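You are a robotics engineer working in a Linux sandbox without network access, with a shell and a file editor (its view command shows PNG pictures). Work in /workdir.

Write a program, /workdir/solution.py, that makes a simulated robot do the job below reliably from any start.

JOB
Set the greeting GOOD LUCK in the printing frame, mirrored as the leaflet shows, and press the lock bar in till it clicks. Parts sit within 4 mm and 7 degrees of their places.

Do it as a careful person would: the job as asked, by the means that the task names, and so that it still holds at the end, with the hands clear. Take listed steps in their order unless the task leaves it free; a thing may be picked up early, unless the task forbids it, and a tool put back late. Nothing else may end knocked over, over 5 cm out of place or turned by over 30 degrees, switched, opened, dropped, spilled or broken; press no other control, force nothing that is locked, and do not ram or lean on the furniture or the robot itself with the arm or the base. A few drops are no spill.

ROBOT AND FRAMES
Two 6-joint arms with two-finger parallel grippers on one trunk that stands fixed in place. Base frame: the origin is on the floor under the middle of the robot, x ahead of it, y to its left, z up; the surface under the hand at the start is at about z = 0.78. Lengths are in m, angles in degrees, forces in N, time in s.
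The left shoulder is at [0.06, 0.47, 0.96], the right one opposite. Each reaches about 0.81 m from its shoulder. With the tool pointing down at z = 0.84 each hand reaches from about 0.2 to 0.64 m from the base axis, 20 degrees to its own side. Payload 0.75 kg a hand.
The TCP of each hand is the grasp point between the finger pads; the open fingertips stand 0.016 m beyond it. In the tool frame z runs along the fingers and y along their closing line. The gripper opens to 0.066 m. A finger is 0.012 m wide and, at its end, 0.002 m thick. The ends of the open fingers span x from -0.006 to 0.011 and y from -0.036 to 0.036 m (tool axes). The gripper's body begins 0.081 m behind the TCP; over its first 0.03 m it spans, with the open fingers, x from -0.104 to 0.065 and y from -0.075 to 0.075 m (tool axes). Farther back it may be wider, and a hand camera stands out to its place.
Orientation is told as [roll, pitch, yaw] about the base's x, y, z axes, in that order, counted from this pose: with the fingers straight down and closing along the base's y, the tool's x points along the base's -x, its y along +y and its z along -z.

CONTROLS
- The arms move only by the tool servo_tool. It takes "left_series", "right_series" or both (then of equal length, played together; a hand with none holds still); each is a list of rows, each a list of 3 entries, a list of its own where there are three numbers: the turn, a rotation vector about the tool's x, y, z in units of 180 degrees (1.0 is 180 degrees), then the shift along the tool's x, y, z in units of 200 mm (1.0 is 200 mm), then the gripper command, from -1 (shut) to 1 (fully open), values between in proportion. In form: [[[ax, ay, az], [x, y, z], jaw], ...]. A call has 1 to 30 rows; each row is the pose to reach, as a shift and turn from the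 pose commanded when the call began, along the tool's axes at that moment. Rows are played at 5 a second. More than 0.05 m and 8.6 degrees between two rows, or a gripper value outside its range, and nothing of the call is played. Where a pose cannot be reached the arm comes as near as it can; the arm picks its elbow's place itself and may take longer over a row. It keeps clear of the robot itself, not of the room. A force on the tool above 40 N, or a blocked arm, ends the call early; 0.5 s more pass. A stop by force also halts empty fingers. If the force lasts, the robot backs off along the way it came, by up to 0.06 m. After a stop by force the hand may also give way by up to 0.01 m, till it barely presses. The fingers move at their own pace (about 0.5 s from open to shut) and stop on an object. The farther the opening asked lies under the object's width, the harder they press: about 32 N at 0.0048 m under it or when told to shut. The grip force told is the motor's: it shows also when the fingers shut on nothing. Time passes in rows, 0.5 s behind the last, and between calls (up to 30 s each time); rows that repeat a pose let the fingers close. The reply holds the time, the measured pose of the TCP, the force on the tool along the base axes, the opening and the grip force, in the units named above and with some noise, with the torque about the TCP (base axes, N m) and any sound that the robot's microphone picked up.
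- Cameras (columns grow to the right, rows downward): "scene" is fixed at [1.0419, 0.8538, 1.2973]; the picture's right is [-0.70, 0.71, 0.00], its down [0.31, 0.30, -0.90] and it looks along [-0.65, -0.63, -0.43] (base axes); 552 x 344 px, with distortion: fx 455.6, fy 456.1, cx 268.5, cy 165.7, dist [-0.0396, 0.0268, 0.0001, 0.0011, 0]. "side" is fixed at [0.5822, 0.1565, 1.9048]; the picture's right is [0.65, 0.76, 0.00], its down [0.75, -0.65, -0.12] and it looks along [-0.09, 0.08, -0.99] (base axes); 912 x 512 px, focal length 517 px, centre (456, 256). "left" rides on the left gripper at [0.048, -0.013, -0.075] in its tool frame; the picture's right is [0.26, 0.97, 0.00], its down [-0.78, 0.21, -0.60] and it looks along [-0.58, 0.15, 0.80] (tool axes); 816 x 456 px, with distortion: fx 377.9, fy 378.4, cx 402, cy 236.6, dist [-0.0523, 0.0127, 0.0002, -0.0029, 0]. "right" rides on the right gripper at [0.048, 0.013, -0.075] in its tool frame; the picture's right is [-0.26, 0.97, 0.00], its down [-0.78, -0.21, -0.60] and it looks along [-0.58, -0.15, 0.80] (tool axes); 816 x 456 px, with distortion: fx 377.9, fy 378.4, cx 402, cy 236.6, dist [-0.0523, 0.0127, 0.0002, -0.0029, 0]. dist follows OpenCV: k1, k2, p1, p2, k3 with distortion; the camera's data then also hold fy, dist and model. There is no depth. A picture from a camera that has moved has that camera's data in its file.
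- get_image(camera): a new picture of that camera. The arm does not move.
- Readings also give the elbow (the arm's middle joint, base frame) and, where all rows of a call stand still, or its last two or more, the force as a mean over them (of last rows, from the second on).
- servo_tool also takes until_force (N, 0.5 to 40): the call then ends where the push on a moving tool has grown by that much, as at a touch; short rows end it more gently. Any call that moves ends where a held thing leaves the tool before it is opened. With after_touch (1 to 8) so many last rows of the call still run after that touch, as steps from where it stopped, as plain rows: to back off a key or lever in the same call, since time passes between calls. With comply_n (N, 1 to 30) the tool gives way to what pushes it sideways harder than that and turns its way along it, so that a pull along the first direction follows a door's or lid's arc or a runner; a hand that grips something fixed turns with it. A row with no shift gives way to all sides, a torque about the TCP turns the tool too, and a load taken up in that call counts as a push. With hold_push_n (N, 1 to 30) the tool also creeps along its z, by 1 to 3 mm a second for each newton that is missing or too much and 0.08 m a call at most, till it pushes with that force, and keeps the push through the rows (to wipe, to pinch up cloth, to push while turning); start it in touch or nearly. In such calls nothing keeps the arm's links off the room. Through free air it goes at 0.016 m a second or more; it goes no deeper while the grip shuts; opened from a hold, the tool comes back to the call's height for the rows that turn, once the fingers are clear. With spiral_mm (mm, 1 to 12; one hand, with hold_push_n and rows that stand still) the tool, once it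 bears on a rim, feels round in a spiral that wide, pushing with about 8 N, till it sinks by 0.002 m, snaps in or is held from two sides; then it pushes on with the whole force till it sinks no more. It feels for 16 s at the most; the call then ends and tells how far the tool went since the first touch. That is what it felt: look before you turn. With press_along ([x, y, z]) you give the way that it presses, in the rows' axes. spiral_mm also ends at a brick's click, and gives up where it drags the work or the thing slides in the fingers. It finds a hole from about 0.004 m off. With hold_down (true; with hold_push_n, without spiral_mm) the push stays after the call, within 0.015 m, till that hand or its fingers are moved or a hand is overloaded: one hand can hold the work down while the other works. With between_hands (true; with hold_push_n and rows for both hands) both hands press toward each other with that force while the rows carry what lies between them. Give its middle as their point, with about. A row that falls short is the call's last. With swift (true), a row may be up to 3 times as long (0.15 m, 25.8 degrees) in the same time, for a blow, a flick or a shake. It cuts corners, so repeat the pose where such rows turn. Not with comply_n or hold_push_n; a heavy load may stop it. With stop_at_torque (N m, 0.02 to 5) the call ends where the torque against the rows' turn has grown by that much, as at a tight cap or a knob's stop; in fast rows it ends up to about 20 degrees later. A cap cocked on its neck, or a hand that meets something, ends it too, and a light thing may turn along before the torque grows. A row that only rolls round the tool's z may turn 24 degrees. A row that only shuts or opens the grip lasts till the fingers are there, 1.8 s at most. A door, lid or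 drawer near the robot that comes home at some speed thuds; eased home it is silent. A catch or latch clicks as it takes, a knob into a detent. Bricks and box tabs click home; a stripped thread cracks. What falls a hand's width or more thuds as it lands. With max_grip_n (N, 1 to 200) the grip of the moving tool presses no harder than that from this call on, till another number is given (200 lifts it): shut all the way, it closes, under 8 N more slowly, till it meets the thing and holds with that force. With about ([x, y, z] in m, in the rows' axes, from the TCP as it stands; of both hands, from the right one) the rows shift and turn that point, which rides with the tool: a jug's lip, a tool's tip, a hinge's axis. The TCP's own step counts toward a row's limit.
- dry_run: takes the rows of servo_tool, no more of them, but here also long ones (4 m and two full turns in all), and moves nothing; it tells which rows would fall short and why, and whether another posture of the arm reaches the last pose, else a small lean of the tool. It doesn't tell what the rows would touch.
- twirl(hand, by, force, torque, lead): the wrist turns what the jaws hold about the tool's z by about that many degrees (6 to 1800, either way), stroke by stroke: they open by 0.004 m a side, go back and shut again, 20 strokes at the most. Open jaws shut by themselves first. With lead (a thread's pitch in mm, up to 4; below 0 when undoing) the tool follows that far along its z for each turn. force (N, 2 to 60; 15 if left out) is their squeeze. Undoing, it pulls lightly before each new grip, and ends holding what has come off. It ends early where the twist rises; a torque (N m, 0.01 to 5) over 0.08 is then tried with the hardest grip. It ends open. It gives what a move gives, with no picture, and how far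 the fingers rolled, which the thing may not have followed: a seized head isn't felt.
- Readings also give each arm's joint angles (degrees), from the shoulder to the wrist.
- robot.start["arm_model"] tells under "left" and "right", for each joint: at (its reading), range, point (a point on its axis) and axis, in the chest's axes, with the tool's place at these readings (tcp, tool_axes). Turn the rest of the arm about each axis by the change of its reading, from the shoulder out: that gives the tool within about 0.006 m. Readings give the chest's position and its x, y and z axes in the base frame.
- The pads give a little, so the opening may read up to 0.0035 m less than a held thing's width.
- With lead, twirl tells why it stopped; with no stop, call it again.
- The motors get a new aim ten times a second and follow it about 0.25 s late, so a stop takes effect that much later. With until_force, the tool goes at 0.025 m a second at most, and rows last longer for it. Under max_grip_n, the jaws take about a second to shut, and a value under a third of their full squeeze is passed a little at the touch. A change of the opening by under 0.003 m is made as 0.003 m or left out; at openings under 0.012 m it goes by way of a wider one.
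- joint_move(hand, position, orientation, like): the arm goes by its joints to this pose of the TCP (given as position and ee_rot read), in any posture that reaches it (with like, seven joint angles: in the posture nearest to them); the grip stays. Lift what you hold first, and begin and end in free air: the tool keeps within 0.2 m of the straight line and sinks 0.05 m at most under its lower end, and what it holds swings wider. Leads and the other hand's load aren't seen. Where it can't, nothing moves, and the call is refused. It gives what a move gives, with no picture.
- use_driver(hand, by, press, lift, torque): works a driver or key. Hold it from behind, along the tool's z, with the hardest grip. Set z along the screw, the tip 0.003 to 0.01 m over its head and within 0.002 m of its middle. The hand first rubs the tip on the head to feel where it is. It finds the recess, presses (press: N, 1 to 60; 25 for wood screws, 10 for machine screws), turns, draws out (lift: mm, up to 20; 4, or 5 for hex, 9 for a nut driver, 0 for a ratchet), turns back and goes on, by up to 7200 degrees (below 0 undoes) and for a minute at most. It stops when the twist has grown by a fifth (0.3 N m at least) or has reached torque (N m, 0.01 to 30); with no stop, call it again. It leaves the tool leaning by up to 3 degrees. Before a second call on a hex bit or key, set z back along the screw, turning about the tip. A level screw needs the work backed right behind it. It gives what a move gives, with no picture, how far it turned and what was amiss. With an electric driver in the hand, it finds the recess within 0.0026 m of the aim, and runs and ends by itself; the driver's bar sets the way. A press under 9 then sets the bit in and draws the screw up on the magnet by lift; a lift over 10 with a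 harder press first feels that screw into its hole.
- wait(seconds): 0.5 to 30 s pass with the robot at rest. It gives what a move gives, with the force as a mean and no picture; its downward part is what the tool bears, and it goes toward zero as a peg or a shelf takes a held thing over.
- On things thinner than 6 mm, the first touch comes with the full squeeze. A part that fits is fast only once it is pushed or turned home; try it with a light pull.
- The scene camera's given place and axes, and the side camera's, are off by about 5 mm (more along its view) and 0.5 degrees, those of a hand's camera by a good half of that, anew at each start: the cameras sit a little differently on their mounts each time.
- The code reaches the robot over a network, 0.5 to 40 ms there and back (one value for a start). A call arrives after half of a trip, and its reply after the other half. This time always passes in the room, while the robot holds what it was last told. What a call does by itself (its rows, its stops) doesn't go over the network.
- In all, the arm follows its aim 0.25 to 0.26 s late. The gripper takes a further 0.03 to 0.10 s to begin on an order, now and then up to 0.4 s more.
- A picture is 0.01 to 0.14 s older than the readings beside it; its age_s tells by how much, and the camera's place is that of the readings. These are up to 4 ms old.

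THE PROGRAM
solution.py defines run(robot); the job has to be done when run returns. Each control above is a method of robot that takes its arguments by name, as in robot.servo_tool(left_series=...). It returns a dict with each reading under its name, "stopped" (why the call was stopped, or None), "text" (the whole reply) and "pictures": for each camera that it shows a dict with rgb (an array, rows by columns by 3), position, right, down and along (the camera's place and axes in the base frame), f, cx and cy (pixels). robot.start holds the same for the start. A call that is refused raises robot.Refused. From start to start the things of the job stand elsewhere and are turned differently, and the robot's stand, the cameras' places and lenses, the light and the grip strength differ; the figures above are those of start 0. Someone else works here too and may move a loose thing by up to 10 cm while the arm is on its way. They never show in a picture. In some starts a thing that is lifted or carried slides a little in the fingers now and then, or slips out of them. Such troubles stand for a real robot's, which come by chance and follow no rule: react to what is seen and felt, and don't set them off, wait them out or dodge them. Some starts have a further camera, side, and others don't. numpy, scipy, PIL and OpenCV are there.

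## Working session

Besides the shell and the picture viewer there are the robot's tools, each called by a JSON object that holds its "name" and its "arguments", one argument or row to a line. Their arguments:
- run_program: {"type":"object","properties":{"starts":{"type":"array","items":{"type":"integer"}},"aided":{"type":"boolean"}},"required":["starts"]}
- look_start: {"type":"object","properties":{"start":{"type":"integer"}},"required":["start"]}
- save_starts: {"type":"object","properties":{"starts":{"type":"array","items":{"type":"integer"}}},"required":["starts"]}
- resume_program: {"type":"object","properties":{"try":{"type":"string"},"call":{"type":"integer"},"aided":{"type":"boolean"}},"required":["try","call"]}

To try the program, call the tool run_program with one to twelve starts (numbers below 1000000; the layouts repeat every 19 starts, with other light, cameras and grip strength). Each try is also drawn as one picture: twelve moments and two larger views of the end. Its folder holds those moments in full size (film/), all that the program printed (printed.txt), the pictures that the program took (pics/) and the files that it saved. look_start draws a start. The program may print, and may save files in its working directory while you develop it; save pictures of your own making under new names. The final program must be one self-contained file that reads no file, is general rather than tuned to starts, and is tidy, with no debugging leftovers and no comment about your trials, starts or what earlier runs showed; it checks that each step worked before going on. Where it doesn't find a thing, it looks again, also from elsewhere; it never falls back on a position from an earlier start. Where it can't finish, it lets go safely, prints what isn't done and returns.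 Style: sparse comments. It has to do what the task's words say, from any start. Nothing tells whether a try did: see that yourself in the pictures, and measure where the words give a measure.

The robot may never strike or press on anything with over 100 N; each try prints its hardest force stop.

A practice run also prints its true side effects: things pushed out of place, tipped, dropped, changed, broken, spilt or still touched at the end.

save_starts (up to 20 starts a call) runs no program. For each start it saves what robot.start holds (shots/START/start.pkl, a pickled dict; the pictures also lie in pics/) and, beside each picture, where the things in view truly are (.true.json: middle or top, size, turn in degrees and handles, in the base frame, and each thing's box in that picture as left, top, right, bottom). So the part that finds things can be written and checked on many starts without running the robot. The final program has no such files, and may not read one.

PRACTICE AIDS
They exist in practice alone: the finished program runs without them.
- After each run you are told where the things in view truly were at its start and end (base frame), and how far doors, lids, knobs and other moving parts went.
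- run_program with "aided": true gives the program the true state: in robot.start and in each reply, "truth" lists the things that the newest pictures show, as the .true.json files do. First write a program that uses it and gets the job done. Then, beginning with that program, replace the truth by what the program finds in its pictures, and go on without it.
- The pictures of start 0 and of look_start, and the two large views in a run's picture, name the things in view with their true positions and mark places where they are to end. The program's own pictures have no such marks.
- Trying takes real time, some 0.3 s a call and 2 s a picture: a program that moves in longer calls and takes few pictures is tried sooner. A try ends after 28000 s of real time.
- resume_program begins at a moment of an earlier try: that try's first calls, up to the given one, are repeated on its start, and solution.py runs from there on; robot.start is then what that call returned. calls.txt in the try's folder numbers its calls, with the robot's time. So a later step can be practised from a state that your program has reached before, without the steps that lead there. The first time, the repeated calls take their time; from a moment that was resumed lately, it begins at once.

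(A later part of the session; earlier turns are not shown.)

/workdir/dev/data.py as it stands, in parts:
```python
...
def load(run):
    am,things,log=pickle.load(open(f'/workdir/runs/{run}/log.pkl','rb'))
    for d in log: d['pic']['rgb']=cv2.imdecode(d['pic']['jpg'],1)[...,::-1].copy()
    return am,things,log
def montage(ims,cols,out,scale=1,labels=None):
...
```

View /workdir/pics/m.png

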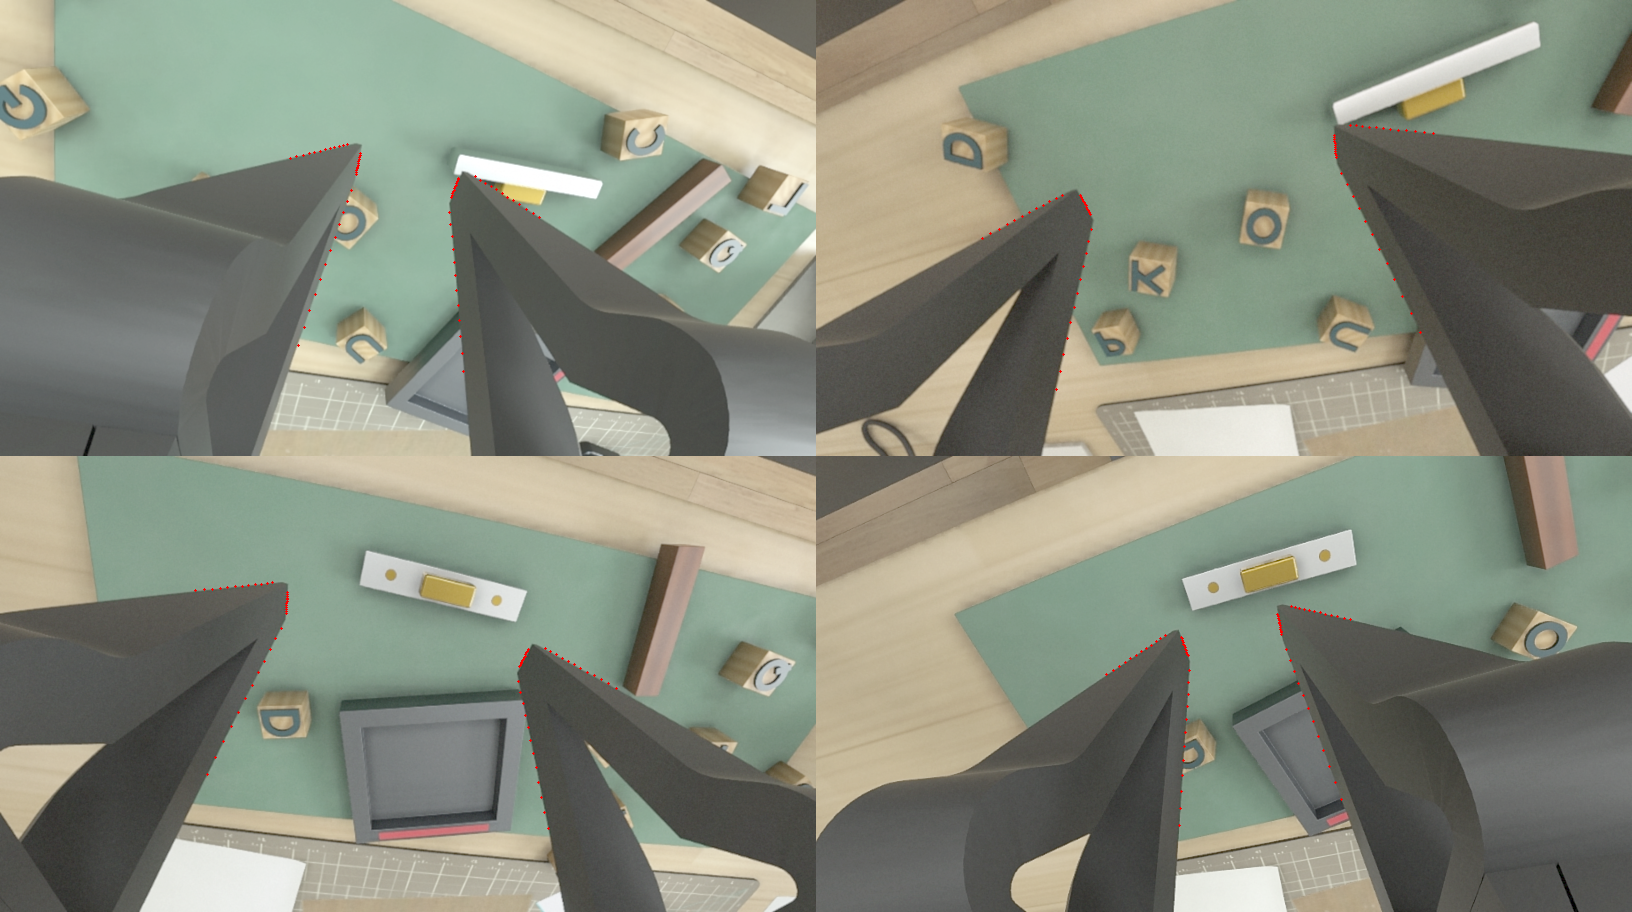

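```bash
cd /workdir; python3 - <<'E'
import pickle,numpy as np
for s in (0,3,7,12,18):
    d=pickle.load(open(f'shots/{s}/start.pkl','rb'))
    print(s,d['chest position'],d['chest axes'],d['arm_model']['left']['point'][1],d['arm_model']['right']['point'][1],d['left_position'],d['right_position'],{k:(v if k!='rgb' else v.shape) for k,v in d['pictures']['left'].items() if k in('f','cx','cy','rgb','age_s')})
print(d.keys())
E
sed -n 1,40p dev/an3.py
```

```text
0 [0.0001, 0.0, 0.9601] [[1.0, -0.0002, 0.0], [0.0002, 1.0, 0.0], [0.0, 0.0, 1.0]] [0.06, 0.47, 0.0] [0.06, -0.47, 0.0] [0.3429, 0.0833, 1.0316] [0.3187, -0.1524, 1.067] {'f': 377.9, 'cx': 402.0, 'cy': 236.6, 'age_s': 0.05, 'rgb': (456, 816, 3)}
3 [0.0002, 0.0002, 0.96] [[1.0, 0.0, 0.0], [0.0, 1.0, 0.0], [0.0, 0.0, 1.0]] [0.06, 0.47, 0.0] [0.06, -0.47, 0.0] [0.3369, 0.1052, 1.0198] [0.3664, -0.1982, 1.0004] {'f': 377.9, 'cx': 402.0, 'cy': 236.6, 'age_s': 0.035, 'rgb': (456, 816, 3)}
7 [0.0002, -0.0, 0.96] [[1.0, -0.0002, 0.0], [0.0002, 1.0, 0.0], [0.0, 0.0, 1.0]] [0.06, 0.47, 0.0] [0.06, -0.47, 0.0] [0.2691, 0.1062, 1.0609] [0.3772, -0.177, 1.0002] {'f': 377.9, 'cx': 402.0, 'cy': 236.6, 'age_s': 0.021, 'rgb': (456, 816, 3)}
12 [0.0001, -0.0001, 0.9599] [[1.0, 0.0, 0.0], [0.0, 1.0, 0.0], [0.0, 0.0, 1.0]] [0.06, 0.47, 0.0] [0.06, -0.47, 0.0] [0.3312, 0.1217, 1.0264] [0.3247, -0.1372, 1.0007] {'f': 377.9, 'cx': 402.0, 'cy': 236.6, 'age_s': 0.024, 'rgb': (456, 816, 3)}
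18 [0.0, -0.0001, 0.9602] [[1.0, -0.0002, 0.0], [0.0002, 1.0, 0.0], [0.0, 0.0, 1.0]] [0.06, 0.47, 0.0] [0.06, -0.47, 0.0] [0.3611, 0.2896, 1.0457] [0.2863, -0.0365, 1.0763] {'f': 377.9, 'cx': 402.0, 'cy': 236.6, 'age_s': 0.055, 'rgb': (456, 816, 3)}
dict_keys(['stopped', 'text', 'time_s', 'left_position', 'left_ee_rot', 'left_force', 'left_torque', 'left_width', 'left_finger_force', 'left_joint angles', 'left_elbow', 'right_position', 'right_ee_rot', 'right_force', 'right_torque', 'right_width', 'right_finger_force', 'right_joint angles', 'right_elbow', 'chest position', 'chest axes', 'pictures', 'arm_model'])
import sys;sys.path.insert(0,'dev')
import pickle,numpy as np
np.set_printoptions(precision=2,suppress=True,linewidth=200)
def design(r,prev,level):
    q,e,Jc,C,Rt,pt,A,P,tk,_,cmd=r
    cols=[Jc, np.block([[Rt,np.zeros((3,3))],[np.zeros((3,3)),Rt]])]; sig=[np.radians([1,1,1.5,2,2,4]),np.r_[[.003]*3,np.radians([.3]*3)]]
    if level>=1:
        com=[(P[2]+P[1])/2,(P[2]+P[4])/2,pt-0.11*Rt[:,2]]; m=[1,.8,.8]
        tau=[sum(m[k]*np.cross(com[k]-P[j],[0,0,-1])@A[j] for k in range(3) if k>=[0,0,1,2,2,2][j]) for j in range(6)]
        cols.append(Jc*np.array(tau));sig.append(np.radians([1,2,3,10,10,1]))
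    if level>=2:
        cols.append(Jc*np.sign(q-prev));sig.append(np.radians([.5]*6))
    if level>=3:
        cols+= [Jc*np.sin(q),Jc*np.cos(q)]; sig+=[np.radians([.5]*6)]*2
    return np.hstack(cols),np.concatenate(sig)
for run in('006_start4','006_start9'):
  for hand in('left','right'):
    rows=pickle.load(open(f'dev/{run}_{hand}_err.pkl','rb'))
    for level in range(4):
        D=[design(r,rows[i-1][0],level) for i,r in enumerate(rows)]; w=np.ones(len(rows))
        W=[np.linalg.inv(r[3]+np.diag(np.r_[[.0005]*3,np.radians([.1]*3)]**2)) for r in rows]
        for it in range(10):
            H=np.diag(1/D[0][1]**2)+sum(wi*d.T@Wi@d for wi,(d,_),Wi in zip(w,D,W))
            x=np.linalg.solve(H,sum(wi*d.T@Wi@r[1] for wi,(d,_),Wi,r in zip(w,D,W,rows)))
            E=np.array([r[1]-d@x for (d,_),r in zip(D,rows)]); chi=np.array([e@Wi@e for e,Wi in zip(E,W)]); w=1/(1+chi/10)
        Et=np.array([e[:3]+np.cross(e[3:],r[5]-r[8]) for e,r in zip(E,rows)])
        print(run,hand,level,'tcp',np.median(np.abs(Et),0)*1480,'rot',np.degrees(np.median(np.abs(E[:,3:]),0))*1.48,'chi',np.median(chi).round(1))
        print('      dq',np.degrees(x[:6]),'mount',x[6:9]*1000,np.degrees(x[9:12]),np.degrees(x[12:24]))
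```

```bash
mkdir -p /workdir/src; cd /workdir/src; cat > 1_geom.py <<'E'
"""Set GOOD LUCK, mirrored, in the printing frame and lock it.

Lengths are in metres and angles in radians. Poses are 4 x 4 matrices, often stacked.
"""
import copy
import itertools

import cv2
import numpy as np
from scipy.spatial.transform import Rotation

MM = 1e-3
DEG = np.pi / 180
X, Y, Z = AXES = np.eye(3)
DOWN = np.diag([-1.0, 1.0, -1.0])
TABLE_HEIGHT = 0.78


class Trouble(Exception):
    """A step did not work; the job goes on after a new look."""


# ---------------------------------------------------------------- geometry

def turn(vector):
    vector = np.asarray(vector, float)
    return Rotation.from_rotvec(vector.reshape(-1, 3)).as_matrix().reshape(vector.shape + (3,))


def about(axis, angle):
    return turn(np.multiply.outer(angle, axis))


def rotvec(matrix):
    return Rotation.from_matrix(matrix.reshape(-1, 3, 3)).as_rotvec().reshape(matrix.shape[:-1])


def transposed(matrix):
    return np.swapaxes(matrix, -1, -2)


def length(vector):
    return np.linalg.norm(vector, axis=-1)


def unit(vector):
    return vector / np.maximum(length(vector), 1e-12)[..., None]


def dot(a, b):
    return (a * b).sum(-1)


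def grid(*ranges):
    return np.stack(np.meshgrid(*ranges, indexing='ij'), -1).reshape(-1, len(ranges))


def pose(rotation=AXES, place=(0, 0, 0)):
    rotation, place = np.asarray(rotation, float), np.asarray(place, float)
    result = np.zeros(np.broadcast_shapes(rotation.shape[:-2], place.shape[:-1]) + (4, 4))
    result[..., :3, :3], result[..., :3, 3], result[..., 3, 3] = rotation, place, 1
    return result


def origin(at):
    return at[..., :3, 3]


def axes(at):
    return at[..., :3, :3]


def inverse(at):
    back = transposed(axes(at))
    return pose(back, -dot(back, origin(at)[..., None, :]))


def apply(at, points):
    return points @ transposed(axes(at)) + origin(at)[..., None, :]


def shifted(at, shift):
    return pose(axes(at), origin(at) + shift)


def nudged(at, step):
    """Shift by step[:3] and turn in place by step[3:], along the base axes."""
    return pose(turn(step[..., 3:6]) @ axes(at), origin(at) + step[..., :3])


def step_between(start, end):
    return np.concatenate([origin(end) - origin(start),
                           rotvec(axes(end) @ transposed(axes(start)))], -1)


def box_distance(points, at, half):
    local = np.abs((points - origin(at)) @ axes(at)) - half
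    return length(np.maximum(local, 0)) + np.minimum(local.max(-1), 0)


def clearance(points, radii, boxes, far=0.04):
    """The smallest gap between each set of balls and the boxes, up to far."""
    gap = np.full(len(points), far)
    low, high = points.min(1) - np.max(radii), points.max(1) + np.max(radii)
    for at, half in boxes:
        reach = np.abs(axes(at)) @ half + far
        near = ((low < origin(at) + reach) & (high > origin(at) - reach)).all(1)
        if near.any():
            gap[near] = np.minimum(gap[near], (box_distance(points[near], at, half) - radii).min(1))
    return gap

E
cat > 3_arm.py <<'E'

# ---------------------------------------------------------------- arms

UPPER_ARM, BEND, FOREARM, WRIST = np.hypot(0.06, 0.3), np.arctan2(0.06, 0.3), 0.3, 0.1997
JOINT_LOW = np.array([-110, -70, 24, -100, 14, -168]) * DEG
JOINT_HIGH = np.array([110, 62, 150, 100, 116, 168]) * DEG
FINGERTIPS = pose(place=(3.2 * MM, 0, 13.1 * MM))
FULL_OPENING = 66 * MM
# Hand frame: the tool's axes, between the fingertips. Rows: z, back x, front x, inner y, outer y.
FINGER = np.array([[0, -4.85, 4.85, 0, 2.6], [-37, -18.6, 12.1, 3.84, 19.15],
                   [-55, -25, 16, 5.7, 25.5], [-80, -30, 22, 8, 29]]) * MM
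HAND_BALLS = np.array(
    [[x, y, -107, 15] for x in (-12, 8) for y in range(-64, 65, 16)]
    + [[x, y, z, 14] for x, z in ((-91, -129), (-79, -135), (-67, -141)) for y in (-14, 0, 14)]
    + [[-45, 0, -140, 20], [51, -8, -93, 16], [51, 8, -93, 16]]
    + [[0, 0, z, 38] for z in range(-140, -216, -25)]) * MM


def finger_section(z):
    return [np.interp(-z, -FINGER[:, 0], FINGER[:, k]) for k in range(1, 5)]


def finger_points():
    points = []
    for z in -np.r_[0:32:4, 32:81:8] * MM:
        back, front, inner, outer = finger_section(z)
        front += 10 * MM * (-78 * MM < z < -58 * MM)
        points += [[x, outer, z] for x in np.linspace(back, front, 3 if z > -6 * MM else 5)]
        points += [[back, inner, z], [front, inner, z]]
    return np.array(points)


FINGER_POINTS = finger_points()


def hand_balls(opening):
    finger = FINGER_POINTS + Y * opening / 2
    return (np.vstack([finger, finger * [1, -1, 1], HAND_BALLS[:, :3]]),
            np.r_[np.zeros(2 * len(finger)), HAND_BALLS[:, 3]])


def read_pose(position, angles):
    return pose(Rotation.from_euler('xyz', angles, degrees=True).as_matrix() @ DOWN, position)


def gravity_load(q):
    """What the arm's weight asks of each joint, in arbitrary units."""
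    upper, fore = q[..., 1] + BEND, q[..., 1] + q[..., 2]
    c, s, c4, s4 = np.cos(fore), np.sin(fore), np.cos(q[..., 3]), np.sin(q[..., 3])
    c5, s5 = np.cos(q[..., 4]), np.sin(q[..., 4])
    tool = s * c5 + c * c4 * s5
    elbow = s + 0.4 * tool
    return np.stack([0 * s, np.sin(upper) + 0.5 * elbow, elbow, -s * s4 * s5,
                     c * s5 + s * c4 * c5, 0 * s], -1)


class Arm:
    """Kinematics, their calibration, and moves that make up for sag and friction."""

    # Joint offsets, the camera's mount, and the give of the joints under load.
    SPREAD = np.r_[np.array([1.5, 1.5, 2, 2, 2, 4]) * DEG, [3 * MM] * 3, [0.4 * DEG] * 3,
                   np.array([0.01, 0.7, 0.7, 0.5, 0.5, 0.01]) * DEG]
    SAG = np.array([0, 0.9, 0.55, 0.3, 0.3, 0]) * DEG
    DRAG = np.array([0.17, 0.15, 0.15, 0.12, 0.22, 0.2]) * DEG
    DRAG_PER_LOAD = np.array([0, 0.56, 0.3, 0.15, 0.15, 0]) * DEG

    def __init__(self, robot, name):
        self.robot, self.name = robot, name
        start = robot.start
        self.side = 1 if name == 'left' else -1
        self.shoulder = np.round(np.add(start['chest position'],
                                        start['arm_model'][name]['point'][1]), 3)
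        self.read(start)
        picture = start['pictures'][name]
        u, _, v = np.linalg.svd(np.array([picture[k] for k in ('right', 'down', 'along')]).T)
        self.mount = inverse(self.forward(self.q)) @ pose(u @ v, picture['position'])
        self.camera_in_hand = inverse(FINGERTIPS) @ self.mount
        self.calibration = np.zeros(len(self.SPREAD))
        self.drift = np.eye(4)
        self.learned = np.zeros((2, 6))
        self.command = None
        self.jaw = FULL_OPENING

    def read(self, reply):
        self.reply = reply
        self.q = self.backward(read_pose(reply[self.name + '_position'], reply[self.name + '_ee_rot']))
        self.opening = reply[self.name + '_width']

    def elbow(self, q):
        return self.shoulder + UPPER_ARM * (about(Z, q[..., 0]) @ about(Y, q[..., 1] + BEND))[..., 2]

    def forward(self, q):
        fore = about(Z, q[..., 0]) @ about(Y, q[..., 1] + q[..., 2])
        tool = fore @ about(Z, q[..., 3]) @ about(Y, q[..., 4]) @ about(Z, q[..., 5])
        return pose(tool, self.elbow(q) + FOREARM * fore[..., 2] + WRIST * tool[..., 2])

    def backward(self, tool):
        wrist = origin(tool) - WRIST * tool[..., :3, 2] - self.shoulder
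        bend = np.arccos(np.clip((dot(wrist, wrist) - UPPER_ARM ** 2 - FOREARM ** 2)
                                 / (2 * UPPER_ARM * FOREARM), -1, 1))
        lean = (np.arctan2(length(wrist[..., :2]), wrist[..., 2])
                - np.arctan2(FOREARM * np.sin(bend), UPPER_ARM + FOREARM * np.cos(bend)))
        heading = np.arctan2(wrist[..., 1], wrist[..., 0])
        rest = transposed(about(Z, heading) @ about(Y, lean + bend)) @ axes(tool)
        return np.stack([heading, lean - BEND, bend + BEND,
                         np.arctan2(rest[..., 1, 2], rest[..., 0, 2]),
                         np.arccos(np.clip(rest[..., 2, 2], -1, 1)),
                         np.arctan2(rest[..., 2, 1], -rest[..., 2, 0])], -1)

    def camera(self, q, calibration=None):
        c = self.calibration if calibration is None else calibration
        true = q + c[..., :6] + c[..., 12:] * gravity_load(q)
        return self.forward(true) @ nudged(self.mount, c[..., 6:12])

    def hand(self, q=None):
        return self.drift @ self.camera(self.q if q is None else q) @ inverse(self.camera_in_hand)

    def joints(self, hand):
        c = self.calibration
        tool = self.camera_in_hand @ inverse(nudged(self.mount, c[6:12]))
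        q = self.backward(inverse(self.drift) @ hand @ tool) - c[:6]
        return q - c[12:] * gravity_load(q)

    @staticmethod
    def leeway(q):
        return np.minimum(q - JOINT_LOW, JOINT_HIGH - q).min(-1)

    def room(self, hands, opening, boxes, load=None):
        """The gap between the boxes and the hand, its forearm and what it holds."""
        points, radii = hand_balls(opening)
        if load is not None:
            points, radii = np.vstack([points, load]), np.r_[radii, np.zeros(len(load))]
        elbow = self.elbow(self.joints(hands))[:, None]
        wrist = apply(hands, -Z[None] * (WRIST + FINGERTIPS[2, 3]))
        forearm = wrist + np.linspace(0, 1, 9)[:, None] * (elbow - wrist)
        return np.minimum(clearance(apply(hands, points), radii, boxes),
                          clearance(forearm, 0.04, boxes))

    def aim(self, q, way):
        """The command that brings the joints to q when they move the given ways."""
        load = gravity_load(q)
        learned = np.where(way > 0, self.learned[0], np.where(way < 0, self.learned[1], 0))
        return q - self.SAG * load + way * (self.DRAG + self.DRAG_PER_LOAD * np.abs(load)) + learned

    def jump(self, q):
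        """An absolute move; it also tells what the motors are commanded to."""
        self.command, self.way = self.aim(q, np.zeros(6)), np.zeros(6)
        tool = self.forward(self.command)
        angles = Rotation.from_matrix(axes(tool) @ DOWN).as_euler('xyz', degrees=True)
        self.read(self.robot.joint_move(hand=self.name, position=origin(tool).tolist(),
                                        orientation=angles.tolist()))

    def send(self, commands, **options):
        for first in range(0, len(commands), 30):
            batch = np.array(commands[first:first + 30])
            steps = inverse(self.forward(self.command)) @ self.forward(batch)
            rows = [[(rotvec(axes(step)) / np.pi).tolist(), (origin(step) / 0.2).tolist(),
                     float(np.clip(2 * self.jaw / FULL_OPENING - 1, -1, 1))] for step in steps]
            self.read(self.robot.servo_tool(**{self.name + '_series': rows}, **options))
            self.command = batch[-1]
            if self.reply['stopped']:
                raise Trouble(f"the {self.name} arm was stopped: {self.reply['stopped']}")

    def follow(self, path, learn=True):
        last, commands = self.q, []
        travel = np.zeros(6)
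        for q in path:
            moves = np.abs(q - last) > 0.04 * DEG
            way = np.where(moves, np.sign(q - last), self.way)
            travel = np.where(way == self.way, travel, 0) + moves * np.abs(q - last)
            last, self.way = np.where(moves, q, last), way
            commands.append(self.aim(q, way))
        self.send(commands + commands[-1:])
        if learn:
            error = np.clip(path[-1] - self.q, -0.4 * DEG, 0.4 * DEG) * (travel > 0.3 * DEG)
            self.learned += 0.6 * error * np.array([self.way > 0, self.way < 0])

    def line(self, goal, pace=10 * MM, learn=True):
        here = self.hand()
        step = step_between(here, goal)
        count = int(np.ceil(max(length(step[:3]) / pace, length(step[3:]) / (5 * DEG), 1)))
        self.follow(self.joints(nudged(here, np.arange(1, count + 1)[:, None] / count * step)), learn)

    def route(self, goal, boxes, load=None):
        """Hand poses from here to the goal: as low and straight as the boxes allow."""
        here, q = self.hand(), self.joints(goal)
        share = np.linspace(0, 1, 41)[:, None]
        ramp = np.minimum(1, 5 * np.minimum(share, 1 - share))
        turning = self.hand(self.q + share * (q - self.q))
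        straight = pose(axes(turning), origin(here) + share * (origin(goal) - origin(here)))
        best = (-np.inf, None)
        for rise, back in sorted(grid([0, .02, .04, .07, .12, .2], [0, .04, .08, .14]), key=sum):
            for base in (straight, turning):
                hands = shifted(base, ramp * (rise * Z - back * X))
                path = self.joints(hands)
                if self.leeway(path).min() < -6 * DEG or np.abs(np.diff(path, axis=0)).max() > 25 * DEG:
                    continue
                gap = self.room(hands, self.jaw if load is None else self.opening, boxes, load)
                margin = (gap - (min(gap[0], gap[-1], 12 * MM) - MM) * (1 - ramp[:, 0])
                          - 12 * MM * ramp[:, 0]).min()
                if margin >= 0:
                    return path
                best = max(best, (gap.min(), path), key=lambda found: found[0])
        if best[0] < min(0, self.room(here[None], self.opening, boxes, load)[0]) - MM:
            raise Trouble(f'the {self.name} hand has no free way')
        return best[1]

    def travel(self, goal, boxes, load=None):
        path = self.route(goal, boxes, load)
        tools = self.forward(path)
        steps = step_between(tools[:-1], tools[1:])
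        pace = 30 * MM if load is None else 24 * MM
        effort = np.r_[0, np.cumsum(np.maximum(length(steps[:, :3]) / pace,
                                               length(steps[:, 3:]) / (6.4 * DEG)) + 1e-6)]
        ease = [0.15, 0.6] if effort[-1] > 1.5 else []
        inner = np.linspace(0.6 * bool(ease), effort[-1] - 0.6 * bool(ease), int(effort[-1]) + 2)
        marks = np.r_[inner, effort[-1] - np.array(ease[:1]), effort[-1]]
        self.follow(np.array([np.interp(marks, effort, joint) for joint in path.T]).T)

    def grip(self, opening, **options):
        self.jaw = opening
        self.send([self.command], **options)

    def viewpoint(self, spot, eye, boxes, roll=None):
        """A hand pose that shows the spot between the open fingers, from near the eye."""
        distance = length(eye - spot)
        slopes = grid(*[np.arange(-1.2, 1.3, 0.15)] * 2)
        toward = unit(np.c_[slopes, np.ones(len(slopes))])
        toward = toward[np.argsort(-toward @ (eye - spot))[:120]]
        level = turn(unit(np.cross(Z, toward)) * np.arccos(toward[:, 2:])) @ DOWN
        turns = level[:, None] @ about(Z, np.arange(0, 360, 15) * DEG) @ about(X, -6 * DEG)
        cameras = pose(turns, (spot + distance * toward)[:, None]).reshape(-1, 4, 4)
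        hands = cameras @ inverse(self.camera_in_hand)
        q = self.joints(hands)
        cost = (length(origin(cameras) - eye) / distance * 5 + 0.3 * np.abs(q - self.q)[:, :5].sum(1)
                + 0.5 * np.abs(q[:, 5] - (self.q[5] if roll is None else roll)))
        order = [k for k in np.argsort(cost) if self.leeway(q[k]) > 4 * DEG]
        for first in range(0, len(order), 60):
            batch = hands[order[first:first + 60]]
            free = self.room(batch, FULL_OPENING, boxes) > 20 * MM
            if free.any():
                return batch[free.argmax()]
        return None

E
cd ..; cat > dev/hook.py <<'E'

# ---- dev hook
import pickle as _pk, traceback as _tb, time as _time
class _Proxy:
    def __init__(s, robot):
        s._r = robot; s.Refused = robot.Refused; s.start = robot.start; s.log = [('start', {}, s._pack(robot.start))]; s.notes = []
    def _pack(s, r):
        r = dict(r)
        if r.get('pictures'):
            r['pictures'] = {k: dict(p, rgb=cv2.imencode('.png', p['rgb'])[1]) for k, p in r['pictures'].items() if k in ('left', 'right')}
        return r
    def __getattr__(s, name):
        f = getattr(s._r, name)
        def call(**kw):
            try: r = f(**kw)
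            except s._r.Refused as e:
                s.log.append((name, kw, {'refused': str(e)})); raise
            s.log.append((name, kw, s._pack(r))); return r
        return call
_run = run
_notes = []
_follow = Arm.follow
def _f(self, path, *a, **k):
    q0, l0 = self.q, self.learned.copy()
    _follow(self, path, *a, **k)
    _notes.append(dict(hand=self.name, q0=q0, path=np.array(path), q=self.q, cmd=self.command, way=self.way, learned=l0, a=a, k=k))
Arm.follow = _f
def run(robot):
    p = _Proxy(robot); t = _time.process_time()
    try: _run(p)
    except Exception: print(_tb.format_exc()[-900:])
    finally:
        print('cpu %.0f calls %d pics %d' % (_time.process_time() - t, len(p.log), sum(c[0] == 'get_image' for c in p.log)))
        _pk.dump((p.log, _notes), open('log.pkl', 'wb'))
E
cat > build.sh <<'E'
#!/bin/bash
# usage: build.sh [final | extra files]
cd /workdir
cat src/[0-9]*.py > dev/sol.py
if [ "$1" = final ]; then cp dev/sol.py solution.py; else cat dev/sol.py "$@" dev/hook.py > solution.py; fi
python3 -m py_compile solution.py && wc -l solution.py
E
chmod +x build.sh
```

```text
(no output)
```

```bash
cd /workdir; cat > dev/exp1.py <<'E'

def run(robot):
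    arms=[Arm(robot,n) for n in('left','right')]
    table=(pose(place=(.6,0,.73)),np.array([.42,1,.08]))
    unknown=[table,(pose(place=(.5,.45,.9)),np.array([.22,.29,.15]))]
    def home(a): return pose(DOWN,(.2,.4*a.side,1.08))
    for a in arms:
        a.jump(a.joints(pose(DOWN,(min(origin(a.hand())[0],.3),origin(a.hand())[1],1.1))))
    for a in arms: a.travel(home(a),unknown)
    truth=None
    def look(a,spot,eye,roll,boxes):
        h=a.viewpoint(np.array(spot),np.array(eye),boxes,roll*DEG)
        if h is None: print('no view',spot);return []
        a.travel(h,boxes);return robot.get_image(camera=a.name).get('truth',[])
    T=[]
    for a in arms:
        s=a.side
        for spot,eye,roll in(((.38,.15*s,.79),(.30,.22*s,1.18),-120),((.40,0,.79),(.36,.05*s,1.16),-40),((.38,-.1*s,.79),(.22,.02*s,1.16),40),((.42,.12*s,.79),(.40,.1*s,1.18),140)):
            T+=look(a,spot,eye,roll*s,unknown)
        a.travel(home(a),unknown)
    c=np.array([t for t in T if t['name']=='project board'][0]['centre'])
    lean=about(Y,24.2*DEG)
    boxes=[table,(pose(lean,np.array([c[0],c[1]+.47,.913])+lean@[.06,0,0]),np.array([.08,.2,.15]))]
    for a in arms:
        s=a.side
        spots=[(-.06,.24),(-.06,.12),(-.06,0),(.05,0),(.05,.12),(.05,.24),(.15,.24),(.15,.12),(.15,0)]
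        for (x,y),roll in zip(spots,(-100,-40,20,80,140,100,150,110,150)):
            spot=c+[x,y*s,.01]
            look(a,spot,spot+[-.03,0,.24],roll*s,boxes)
        a.travel(home(a),boxes)
E
cat > dev/fake.py <<'E'
import pickle,numpy as np,json,glob
from scipy.spatial.transform import Rotation
class Refused(Exception): pass
class Fake:
    Refused=Refused
    def __init__(s,n,S):
        s.S=S;s.start=pickle.load(open(f'/workdir/shots/{n}/start.pkl','rb'));s.r={k:v for k,v in s.start.items() if k!='pictures'};s.t=0
        s.truth=[t for f in glob.glob(f'/workdir/shots/{n}/pics/*.true.json') for t in json.load(open(f))['things']]
        s.arm={h:S.Arm(s,h) for h in('left','right')};s.cmd={}
    def put(s,h,T):
        a=s.arm[h];s.cmd[h]=T;q=a.backward(T);q=q+a.SAG*s.S.gravity_load(q);T=a.forward(q)
        s.r=dict(s.r);s.r[h+'_position']=T[:3,3].tolist();s.r[h+'_ee_rot']=Rotation.from_matrix(T[:3,:3]@s.S.DOWN).as_euler('xyz',degrees=True).tolist();s.q=q
    def joint_move(s,hand,position,orientation): s.put(hand,s.S.read_pose(position,orientation));s.t+=1;return s.r
    def servo_tool(s,**kw):
        for h in('left','right'):
            if h+'_series' in kw:
                T0=s.cmd[h];P=np.eye(4)
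                for r,t,j in kw[h+'_series']:
                    N=s.S.pose(s.S.turn(np.array(r)*np.pi),np.array(t)*.2);d=s.S.step_between(P,N);P=N
                    assert np.linalg.norm(d[:3])<.05 and np.linalg.norm(d[3:])<np.radians(8.6),(d[:3],np.degrees(np.linalg.norm(d[3:])))
                s.put(h,T0@P);s.t+=.2*len(kw[h+'_series'])+.5;s.r[h+'_width']=(j+1)*.033
        return s.r
    def get_image(s,camera):
        a=s.arm[camera];C=a.camera(s.q);print(camera,'t %.0f'%s.t,np.degrees(s.q).round(),C[:3,3].round(2),C[:3,2].round(2));return dict(truth=s.truth)
E
./build.sh dev/exp1.py; cd dev; OMP_NUM_THREADS=1 python3 -c "
import sys;sys.path.insert(0,'..')
import solution as S,fake
S._run(fake.Fake(18,S))"
```

```text
419 solution.py
left t 13 [ -34.  -17.  110.  -28.   54. -112.] [0.32 0.21 1.19] [ 0.12 -0.05 -0.99]
left t 15 [-45.  13.  79. -30.  63. -94.] [0.35 0.05 1.15] [ 0.17 -0.04 -0.98]
left t 18 [-61.  15.  71. -19.  70. -67.] [0.21 0.01 1.16] [ 0.48 -0.2  -0.85]
left t 27 [-54.  15.  70.  25.  77. 139.] [0.42 0.12 1.18] [-0.11  0.   -0.99]
right t 39 [ 34. -17. 110.  28.  53. 112.] [ 0.32 -0.21  1.19] [ 0.12  0.05 -0.99]
right t 42 [45. 14. 79. 30. 63. 94.] [ 0.35 -0.05  1.15] [ 0.17  0.04 -0.98]
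right t 45 [61. 15. 71. 19. 70. 67.] [ 0.21 -0.01  1.16] [ 0.48  0.2  -0.85]
right t 53 [  54.   15.   70.  -25.   77. -139.] [ 0.42 -0.12  1.18] [-0.11 -0.   -0.99]
left t 65 [ -7. -28. 145. -36.  56. -61.] [0.25 0.34 1.03] [ 0.15  0.1  -0.98]
left t 68 [-34.  -8. 127. -31.  57. -61.] [0.25 0.22 1.03] [ 0.2   0.09 -0.98]
left t 70 [-49.  10. 103. -28.  62. -66.] [0.25 0.1  1.03] [ 0.22  0.08 -0.97]
left t 78 [-65.  21.  92.  43.  64.  96.] [0.36 0.1  1.03] [ 0.05 -0.02 -1.  ]
left t 81 [-50.  -4. 127.  46.  33. 126.] [0.36 0.22 1.04] [ 0.05  0.02 -1.  ]
left t 84 [-49.   8. 113.  42.  76.  68.] [0.36 0.3  1.03] [ 0.1   0.06 -0.99]
left t 87 [-39.  21.  95.  44.  74.  79.] [0.46 0.3  1.03] [ 0.09  0.06 -0.99]
left t 90 [-44.  14. 103.  44.  48. 109.] [0.46 0.22 1.04] [ 0.05 -0.03 -1.  ]
left t 92 [-50.  22.  90.  36.  41. 138.] [0.46 0.1  1.03] [ 0.05  0.03 -1.  ]
right t 104 [ 51.  -6. 126.  24.  33. 107.] [ 0.25 -0.14  1.03] [ 0.15 -0.1  -0.98]
right t 106 [57. 17. 94. 25. 53. 88.] [ 0.25 -0.02  1.03] [ 0.2  -0.09 -0.98]
right t 109 [ 64.  39.  58.  20.  64. 101.] [0.25 0.1  1.03] [ 0.2  -0.09 -0.98]
right t 119 [  69.   45.   50.  -30.   59. -147.] [0.36 0.1  1.03] [ 0.06 -0.06 -1.  ]
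right t 121 [  63.   21.   91.  -36.   42. -141.] [ 0.36 -0.02  1.04] [ 0.06 -0.04 -1.  ]
right t 124 [ 62.  15. 102. -44.  60. -95.] [ 0.36 -0.14  1.04] [ 0.05  0.03 -1.  ]
right t 127 [  46.   17.   98.  -36.   36. -140.] [ 0.46 -0.14  1.03] [ 0.05 -0.02 -1.  ]
right t 129 [  58.   40.   61.  -37.   62. -124.] [ 0.46 -0.02  1.03] [ 0.04 -0.   -1.  ]
right t 131 [  58.   47.   49.  -22.   46. -157.] [0.46 0.06 1.03] [ 0.06  0.09 -0.99]
```

{"name": "run_program", "arguments": {
  "starts": [1,5,8],
  "aided": true
}}

```text
start 1: the program ran to its end; ended at 146 s after 68 calls; force stops 0; side effects: none; picture: runs/008_start1/film.png
truly, at the start (base frame, m): printing frame middle [0.432, 0.0, 0.797], turned -90.0 degrees; letter g block middle [0.518, -0.166, 0.797], turned 122.0 degrees; letter o block middle [0.313, 0.01, 0.801], turned -39.0 degrees; letter o block middle [0.38, 0.215, 0.801], turned 51.0 degrees; letter d block middle [0.486, -0.282, 0.791], turned -75.0 degrees; letter l block middle [0.327, 0.278, 0.79], turned 64.0 degrees; letter u block middle [0.449, 0.149, 0.801], turned 67.0 degrees; letter c block middle [0.311, 0.069, 0.801], turned -16.0 degrees; letter k block middle [0.314, -0.089, 0.801], turned -42.0 degrees; spacer bar middle [0.355, 0.112, 0.797], turned -3.0 degrees; lock bar middle [0.422, -0.096, 0.798], turned -1.0 degrees; letter q block middle [0.337, 0.153, 0.801], turned -98.0 degrees; letter t block middle [0.401, 0.153, 0.801], turned -83.0 degrees; project board middle [0.397, 0.0, 0.784], turned -90.0 degrees; letter p block middle [0.465, -0.213, 0.801], turned -88.0 degrees; card offcut middle [0.616, 0.137, 0.783], its own corners [[0.628, 0.181, 0.783], [0.572, 0.125, 0.783], [0.604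, 0.093, 0.783], [0.66, 0.15, 0.783]], 100% lying open
truly, at the end (base frame, m): printing frame middle [0.432, 0.0, 0.797], turned -90.0 degrees; letter g block middle [0.518, -0.166, 0.797], turned 122.0 degrees; letter o block middle [0.313, 0.01, 0.801], turned -39.0 degrees; letter o block middle [0.38, 0.215, 0.801], turned 51.0 degrees; letter d block middle [0.486, -0.282, 0.791], turned -75.0 degrees; letter l block middle [0.327, 0.278, 0.79], turned 64.0 degrees; letter u block middle [0.449, 0.149, 0.801], turned 67.0 degrees; letter c block middle [0.311, 0.069, 0.801], turned -16.0 degrees; letter k block middle [0.314, -0.089, 0.801], turned -42.0 degrees; spacer bar middle [0.355, 0.112, 0.797], turned -3.0 degrees; lock bar middle [0.422, -0.096, 0.798], turned -1.0 degrees; leaflet middle [0.431, 0.528, 0.913], turned -91.0 degrees; letter q block middle [0.337, 0.153, 0.801], turned -98.0 degrees; letter t block middle [0.401, 0.153, 0.801], turned -83.0 degrees; letter p block middle [0.465, -0.213, 0.801], turned -88.0 degrees
cpu 3 calls 69 pics 26

start 5: the program ran to its end; ended at 148 s after 68 calls; force stops 0; side effects: none; picture: runs/008_start5/film.png
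truly, at the start (base frame, m): printing frame middle [0.511, -0.089, 0.797], turned -48.0 degrees; letter g block middle [0.585, -0.277, 0.793], turned -80.0 degrees; letter o block middle [0.402, -0.27, 0.801], turned -119.0 degrees; letter o block middle [0.477, 0.06, 0.801], turned -175.0 degrees; letter d block middle [0.572, 0.06, 0.796], turned -119.0 degrees; letter l block middle [0.44, 0.196, 0.801], turned 94.0 degrees; letter u block middle [0.54, 0.115, 0.801], turned 121.0 degrees; letter c block middle [0.58, 0.174, 0.793], turned -109.0 degrees; letter k block middle [0.516, 0.039, 0.801], turned 85.0 degrees; spacer bar middle [0.387, -0.009, 0.797], turned 70.0 degrees; lock bar middle [0.346, -0.123, 0.798], turned -111.0 degrees; letter q block middle [0.387, 0.103, 0.801], turned -98.0 degrees; letter t block middle [0.451, 0.103, 0.801], turned -83.0 degrees; project board middle [0.447, -0.05, 0.784], turned -90.0 degrees; letter p block middle [0.515, -0.263, 0.801], turned -88.0 degrees; card offcut middle [0.666, 0.087, 0.783], its own corners [[0.678, 0.131, 0.783], [0.622, 0.075, 0.783], [0.654, 0.043, 0.783], [0.71, 0.1, 0.783]], 100% lying open
truly, at the end (base frame, m): printing frame middle [0.511, -0.089, 0.797], turned -48.0 degrees; letter g block middle [0.585, -0.277, 0.793], turned -80.0 degrees; letter o block middle [0.402, -0.27, 0.801], turned -119.0 degrees; letter o block middle [0.477, 0.06, 0.801], turned -175.0 degrees; letter d block middle [0.572, 0.06, 0.796], turned -119.0 degrees; letter l block middle [0.44, 0.196, 0.801], turned 94.0 degrees; letter u block middle [0.54, 0.115, 0.801], turned 121.0 degrees; letter c block middle [0.58, 0.174, 0.793], turned -109.0 degrees; letter k block middle [0.516, 0.039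, 0.801], turned 85.0 degrees; spacer bar middle [0.387, -0.009, 0.797], turned 70.0 degrees; lock bar middle [0.346, -0.123, 0.798], turned -111.0 degrees; leaflet middle [0.448, 0.434, 0.913], turned -91.0 degrees; letter p block middle [0.515, -0.263, 0.801], turned -88.0 degrees
cpu 3 calls 69 pics 26

start 8: the program ran to its end; ended at 2 s after 2 calls; force stops 0; side effects: none; picture: runs/008_start8/film.png
truly, at the start (base frame, m): printing frame middle [0.513, -0.057, 0.796], turned -82.0 degrees; letter g block middle [0.414, -0.148, 0.801], turned 132.0 degrees; letter o block middle [0.522, -0.335, 0.795], turned 91.0 degrees; letter o block middle [0.435, 0.107, 0.801], turned 88.0 degrees; letter d block middle [0.38, -0.001, 0.801], turned -155.0 degrees; letter l block middle [0.42, -0.053, 0.801], turned -3.0 degrees; letter u block middle [0.431, -0.204, 0.801], turned -50.0 degrees; letter c block middle [0.477, -0.204, 0.801], turned -153.0 degrees; letter k block middle [0.353, -0.367, 0.795], turned -164.0 degrees; spacer bar middle [0.341, -0.271, 0.797], turned -92.0 degrees; lock bar middle [0.296, -0.217, 0.798], turned -76.0 degrees; letter q block middle [0.337, 0.053, 0.801], turned -98.0 degrees; letter t block middle [0.401, 0.053, 0.801], turned -83.0 degrees; project board middle [0.397, -0.1, 0.784], turned -90.0 degrees; letter p block middle [0.465, -0.313, 0.801], turned -88.0 degrees; card offcut middle [0.616, 0.037, 0.783], its own corners [[0.628, 0.081, 0.783], [0.572, 0.025, 0.783], [0.604, -0.007, 0.783], [0.66, 0.05, 0.783]], 100% lying open
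truly, at the end (base frame, m): printing frame middle [0.513, -0.057, 0.796], turned -82.0 degrees; letter g block middle [0.414, -0.148, 0.801], turned 132.0 degrees; letter o block middle [0.522, -0.335, 0.795], turned 91.0 degrees; letter o block middle [0.435, 0.107, 0.801], turned 88.0 degrees; letter d block middle [0.38, -0.001, 0.801], turned -155.0 degrees; letter l block middle [0.42, -0.053, 0.801], turned -3.0 degrees; letter u block middle [0.431, -0.204, 0.801], turned -50.0 degrees; letter c block middle [0.477, -0.204, 0.801], turned -153.0 degrees; letter k block middle [0.353, -0.367, 0.795], turned -164.0 degrees; spacer bar middle [0.341, -0.271, 0.797], turned -92.0 degrees; lock bar middle [0.296, -0.217, 0.798], turned -76.0 degrees; letter q block middle [0.337, 0.053, 0.801], turned -98.0 degrees; letter t block middle [0.401, 0.053, 0.801], turned -83.0 degrees; letter p block middle [0.465, -0.313, 0.801], turned -88.0 degrees; project board middle [0.397, -0.1, 0.784], turned -90.0 degrees
Traceback (most recent call last):
  File "solution.py", line 415, in run
    try: _run(p)
         ~~~~^^^
  File "solution.py", line 364, in run
    for a in arms: a.travel(home(a),unknown)
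                   ~~~~~~~~^^^^^^^^^^^^^^^^^
  File "solution.py", line 320, in travel
    path = self.route(goal, boxes, load)
  File "solution.py", line 316, in route
    raise Trouble(f'the {self.name} hand has no free way')
<run_path>.Trouble: the left hand has no free way

cpu 0 calls 3 pics 0
```

```bash
cd /workdir/dev; cat > rec.py <<'E'
import pickle,cv2,numpy as np,json,glob
def loadlog(run):
    log,notes=pickle.load(open(f'/workdir/runs/{run}/log.pkl','rb'))[:2]
    return log,notes
def unpack(r):
    r=dict(r)
    if r.get('pictures'): r['pictures']={k:dict(p,rgb=cv2.imdecode(p['rgb'],1)) for k,p in r['pictures'].items()}
    return r
def truth(n):
    th={}
    for f in sorted(glob.glob(f'/workdir/shots/{n%19}/pics/*.true.json')):
        for t in json.load(open(f))['things']:
            nm=t['name'];nm=nm[7].upper() if nm.startswith('letter') else {'printing frame':'frame','project board':'board','spacer bar':'spacer','lock bar':'lock'}.get(nm,nm)
            th[(nm,tuple(t['centre']))]=dict(t,name=nm)
    return list(th.values())
E
python3 - <<'E'
from rec import *;from data import montage
log,_=loadlog('008_start8')
for n,kw,r in log: print(n,kw,r['left_position'],r['left_joint angles'])
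log,_=loadlog('008_start5')
ims=[list(unpack(r)['pictures'].values())[0]['rgb'] for n,kw,r in log if n=='get_image']
montage(ims[:4]+ims[8:],4,'m.png',.5,list(range(4))+list(range(8,26)))
E
```

```text
start {} [0.287, -0.0211, 0.9988] [65.2, 44.1, 0.0, 33.5, 0.0, 103.5, 64.9]
joint_move {'hand': 'left', 'position': [0.27191056724574686, 0.011564811387504242, 1.1033941023854184], 'orientation': [-1.4445209404134352, -0.6676253902091447, 0.008416508701851233]} [0.2726, 0.0091, 1.0907] [65.3, 44.2, 0.0, 14.2, 0.0, 121.5, 65.3]
joint_move {'hand': 'right', 'position': [0.303639461122538, -0.3716741580199725, 1.1174941043446718], 'orientation': [0.33213174188931494, -0.8229208058376303, -0.0023851982372295787]} [0.2722, 0.0094, 1.0929] [65.3, 44.2, 0.0, 13.7, 0.0, 121.8, 65.3]
```

View /workdir/pics/m.png

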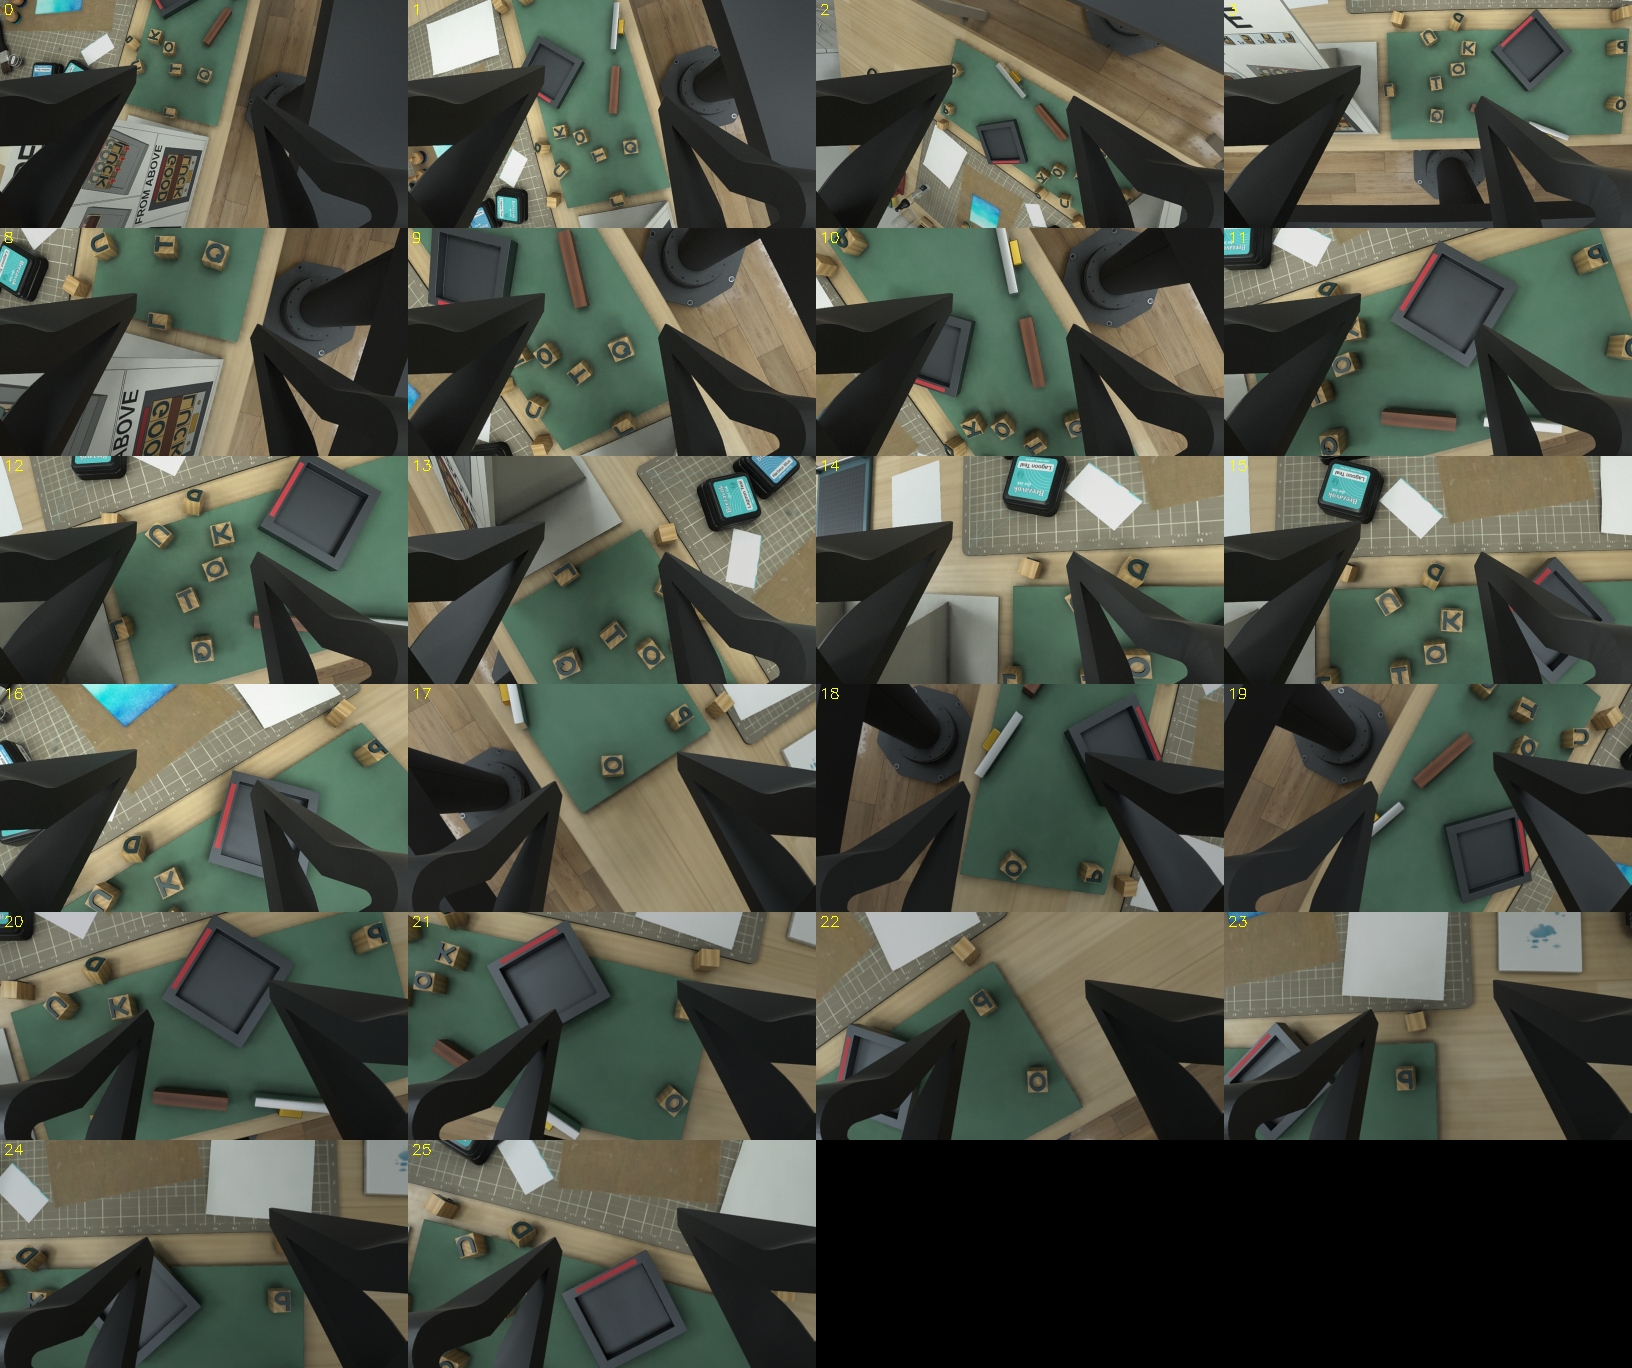

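```bash
cd /workdir; python3 - <<'E'
import re
s=open('dev/exp1.py').read()
s=s.replace("a.jump(a.joints(pose(DOWN,(min(origin(a.hand())[0],.3),origin(a.hand())[1],1.1))))","a.jump(a.q-np.array([0,14,0,0,0,0])*DEG)")
open('dev/exp1.py','w').write(s)
s=open('src/3_arm.py').read()
s=s.replace("""                if self.leeway(path).min() < -6 * DEG or np.abs(np.diff(path, axis=0)).max() > 25 * DEG:
                    continue""","""                if (self.leeway(path).min() < min(self.leeway(self.q), 0) - 5 * DEG
                        or np.abs(np.diff(path, axis=0)).max() > 25 * DEG):
                    continue""")
open('src/3_arm.py','w').write(s)
E
./build.sh dev/exp1.py; cd dev; OMP_NUM_THREADS=1 python3 -c "
import sys;sys.path.insert(0,'..')
import solution as S,fake
for n in range(19):
    print('S',n);S._run(fake.Fake(n,S))" | grep -v '^left\|^right' | tr '\n' ' '
```

```text
420 solution.py
S 0 S 1 S 2 S 3 S 4 S 5 S 6 S 7 S 8 S 9 S 10 S 11 S 12 S 13 S 14 S 15 S 16 S 17 S 18 
```

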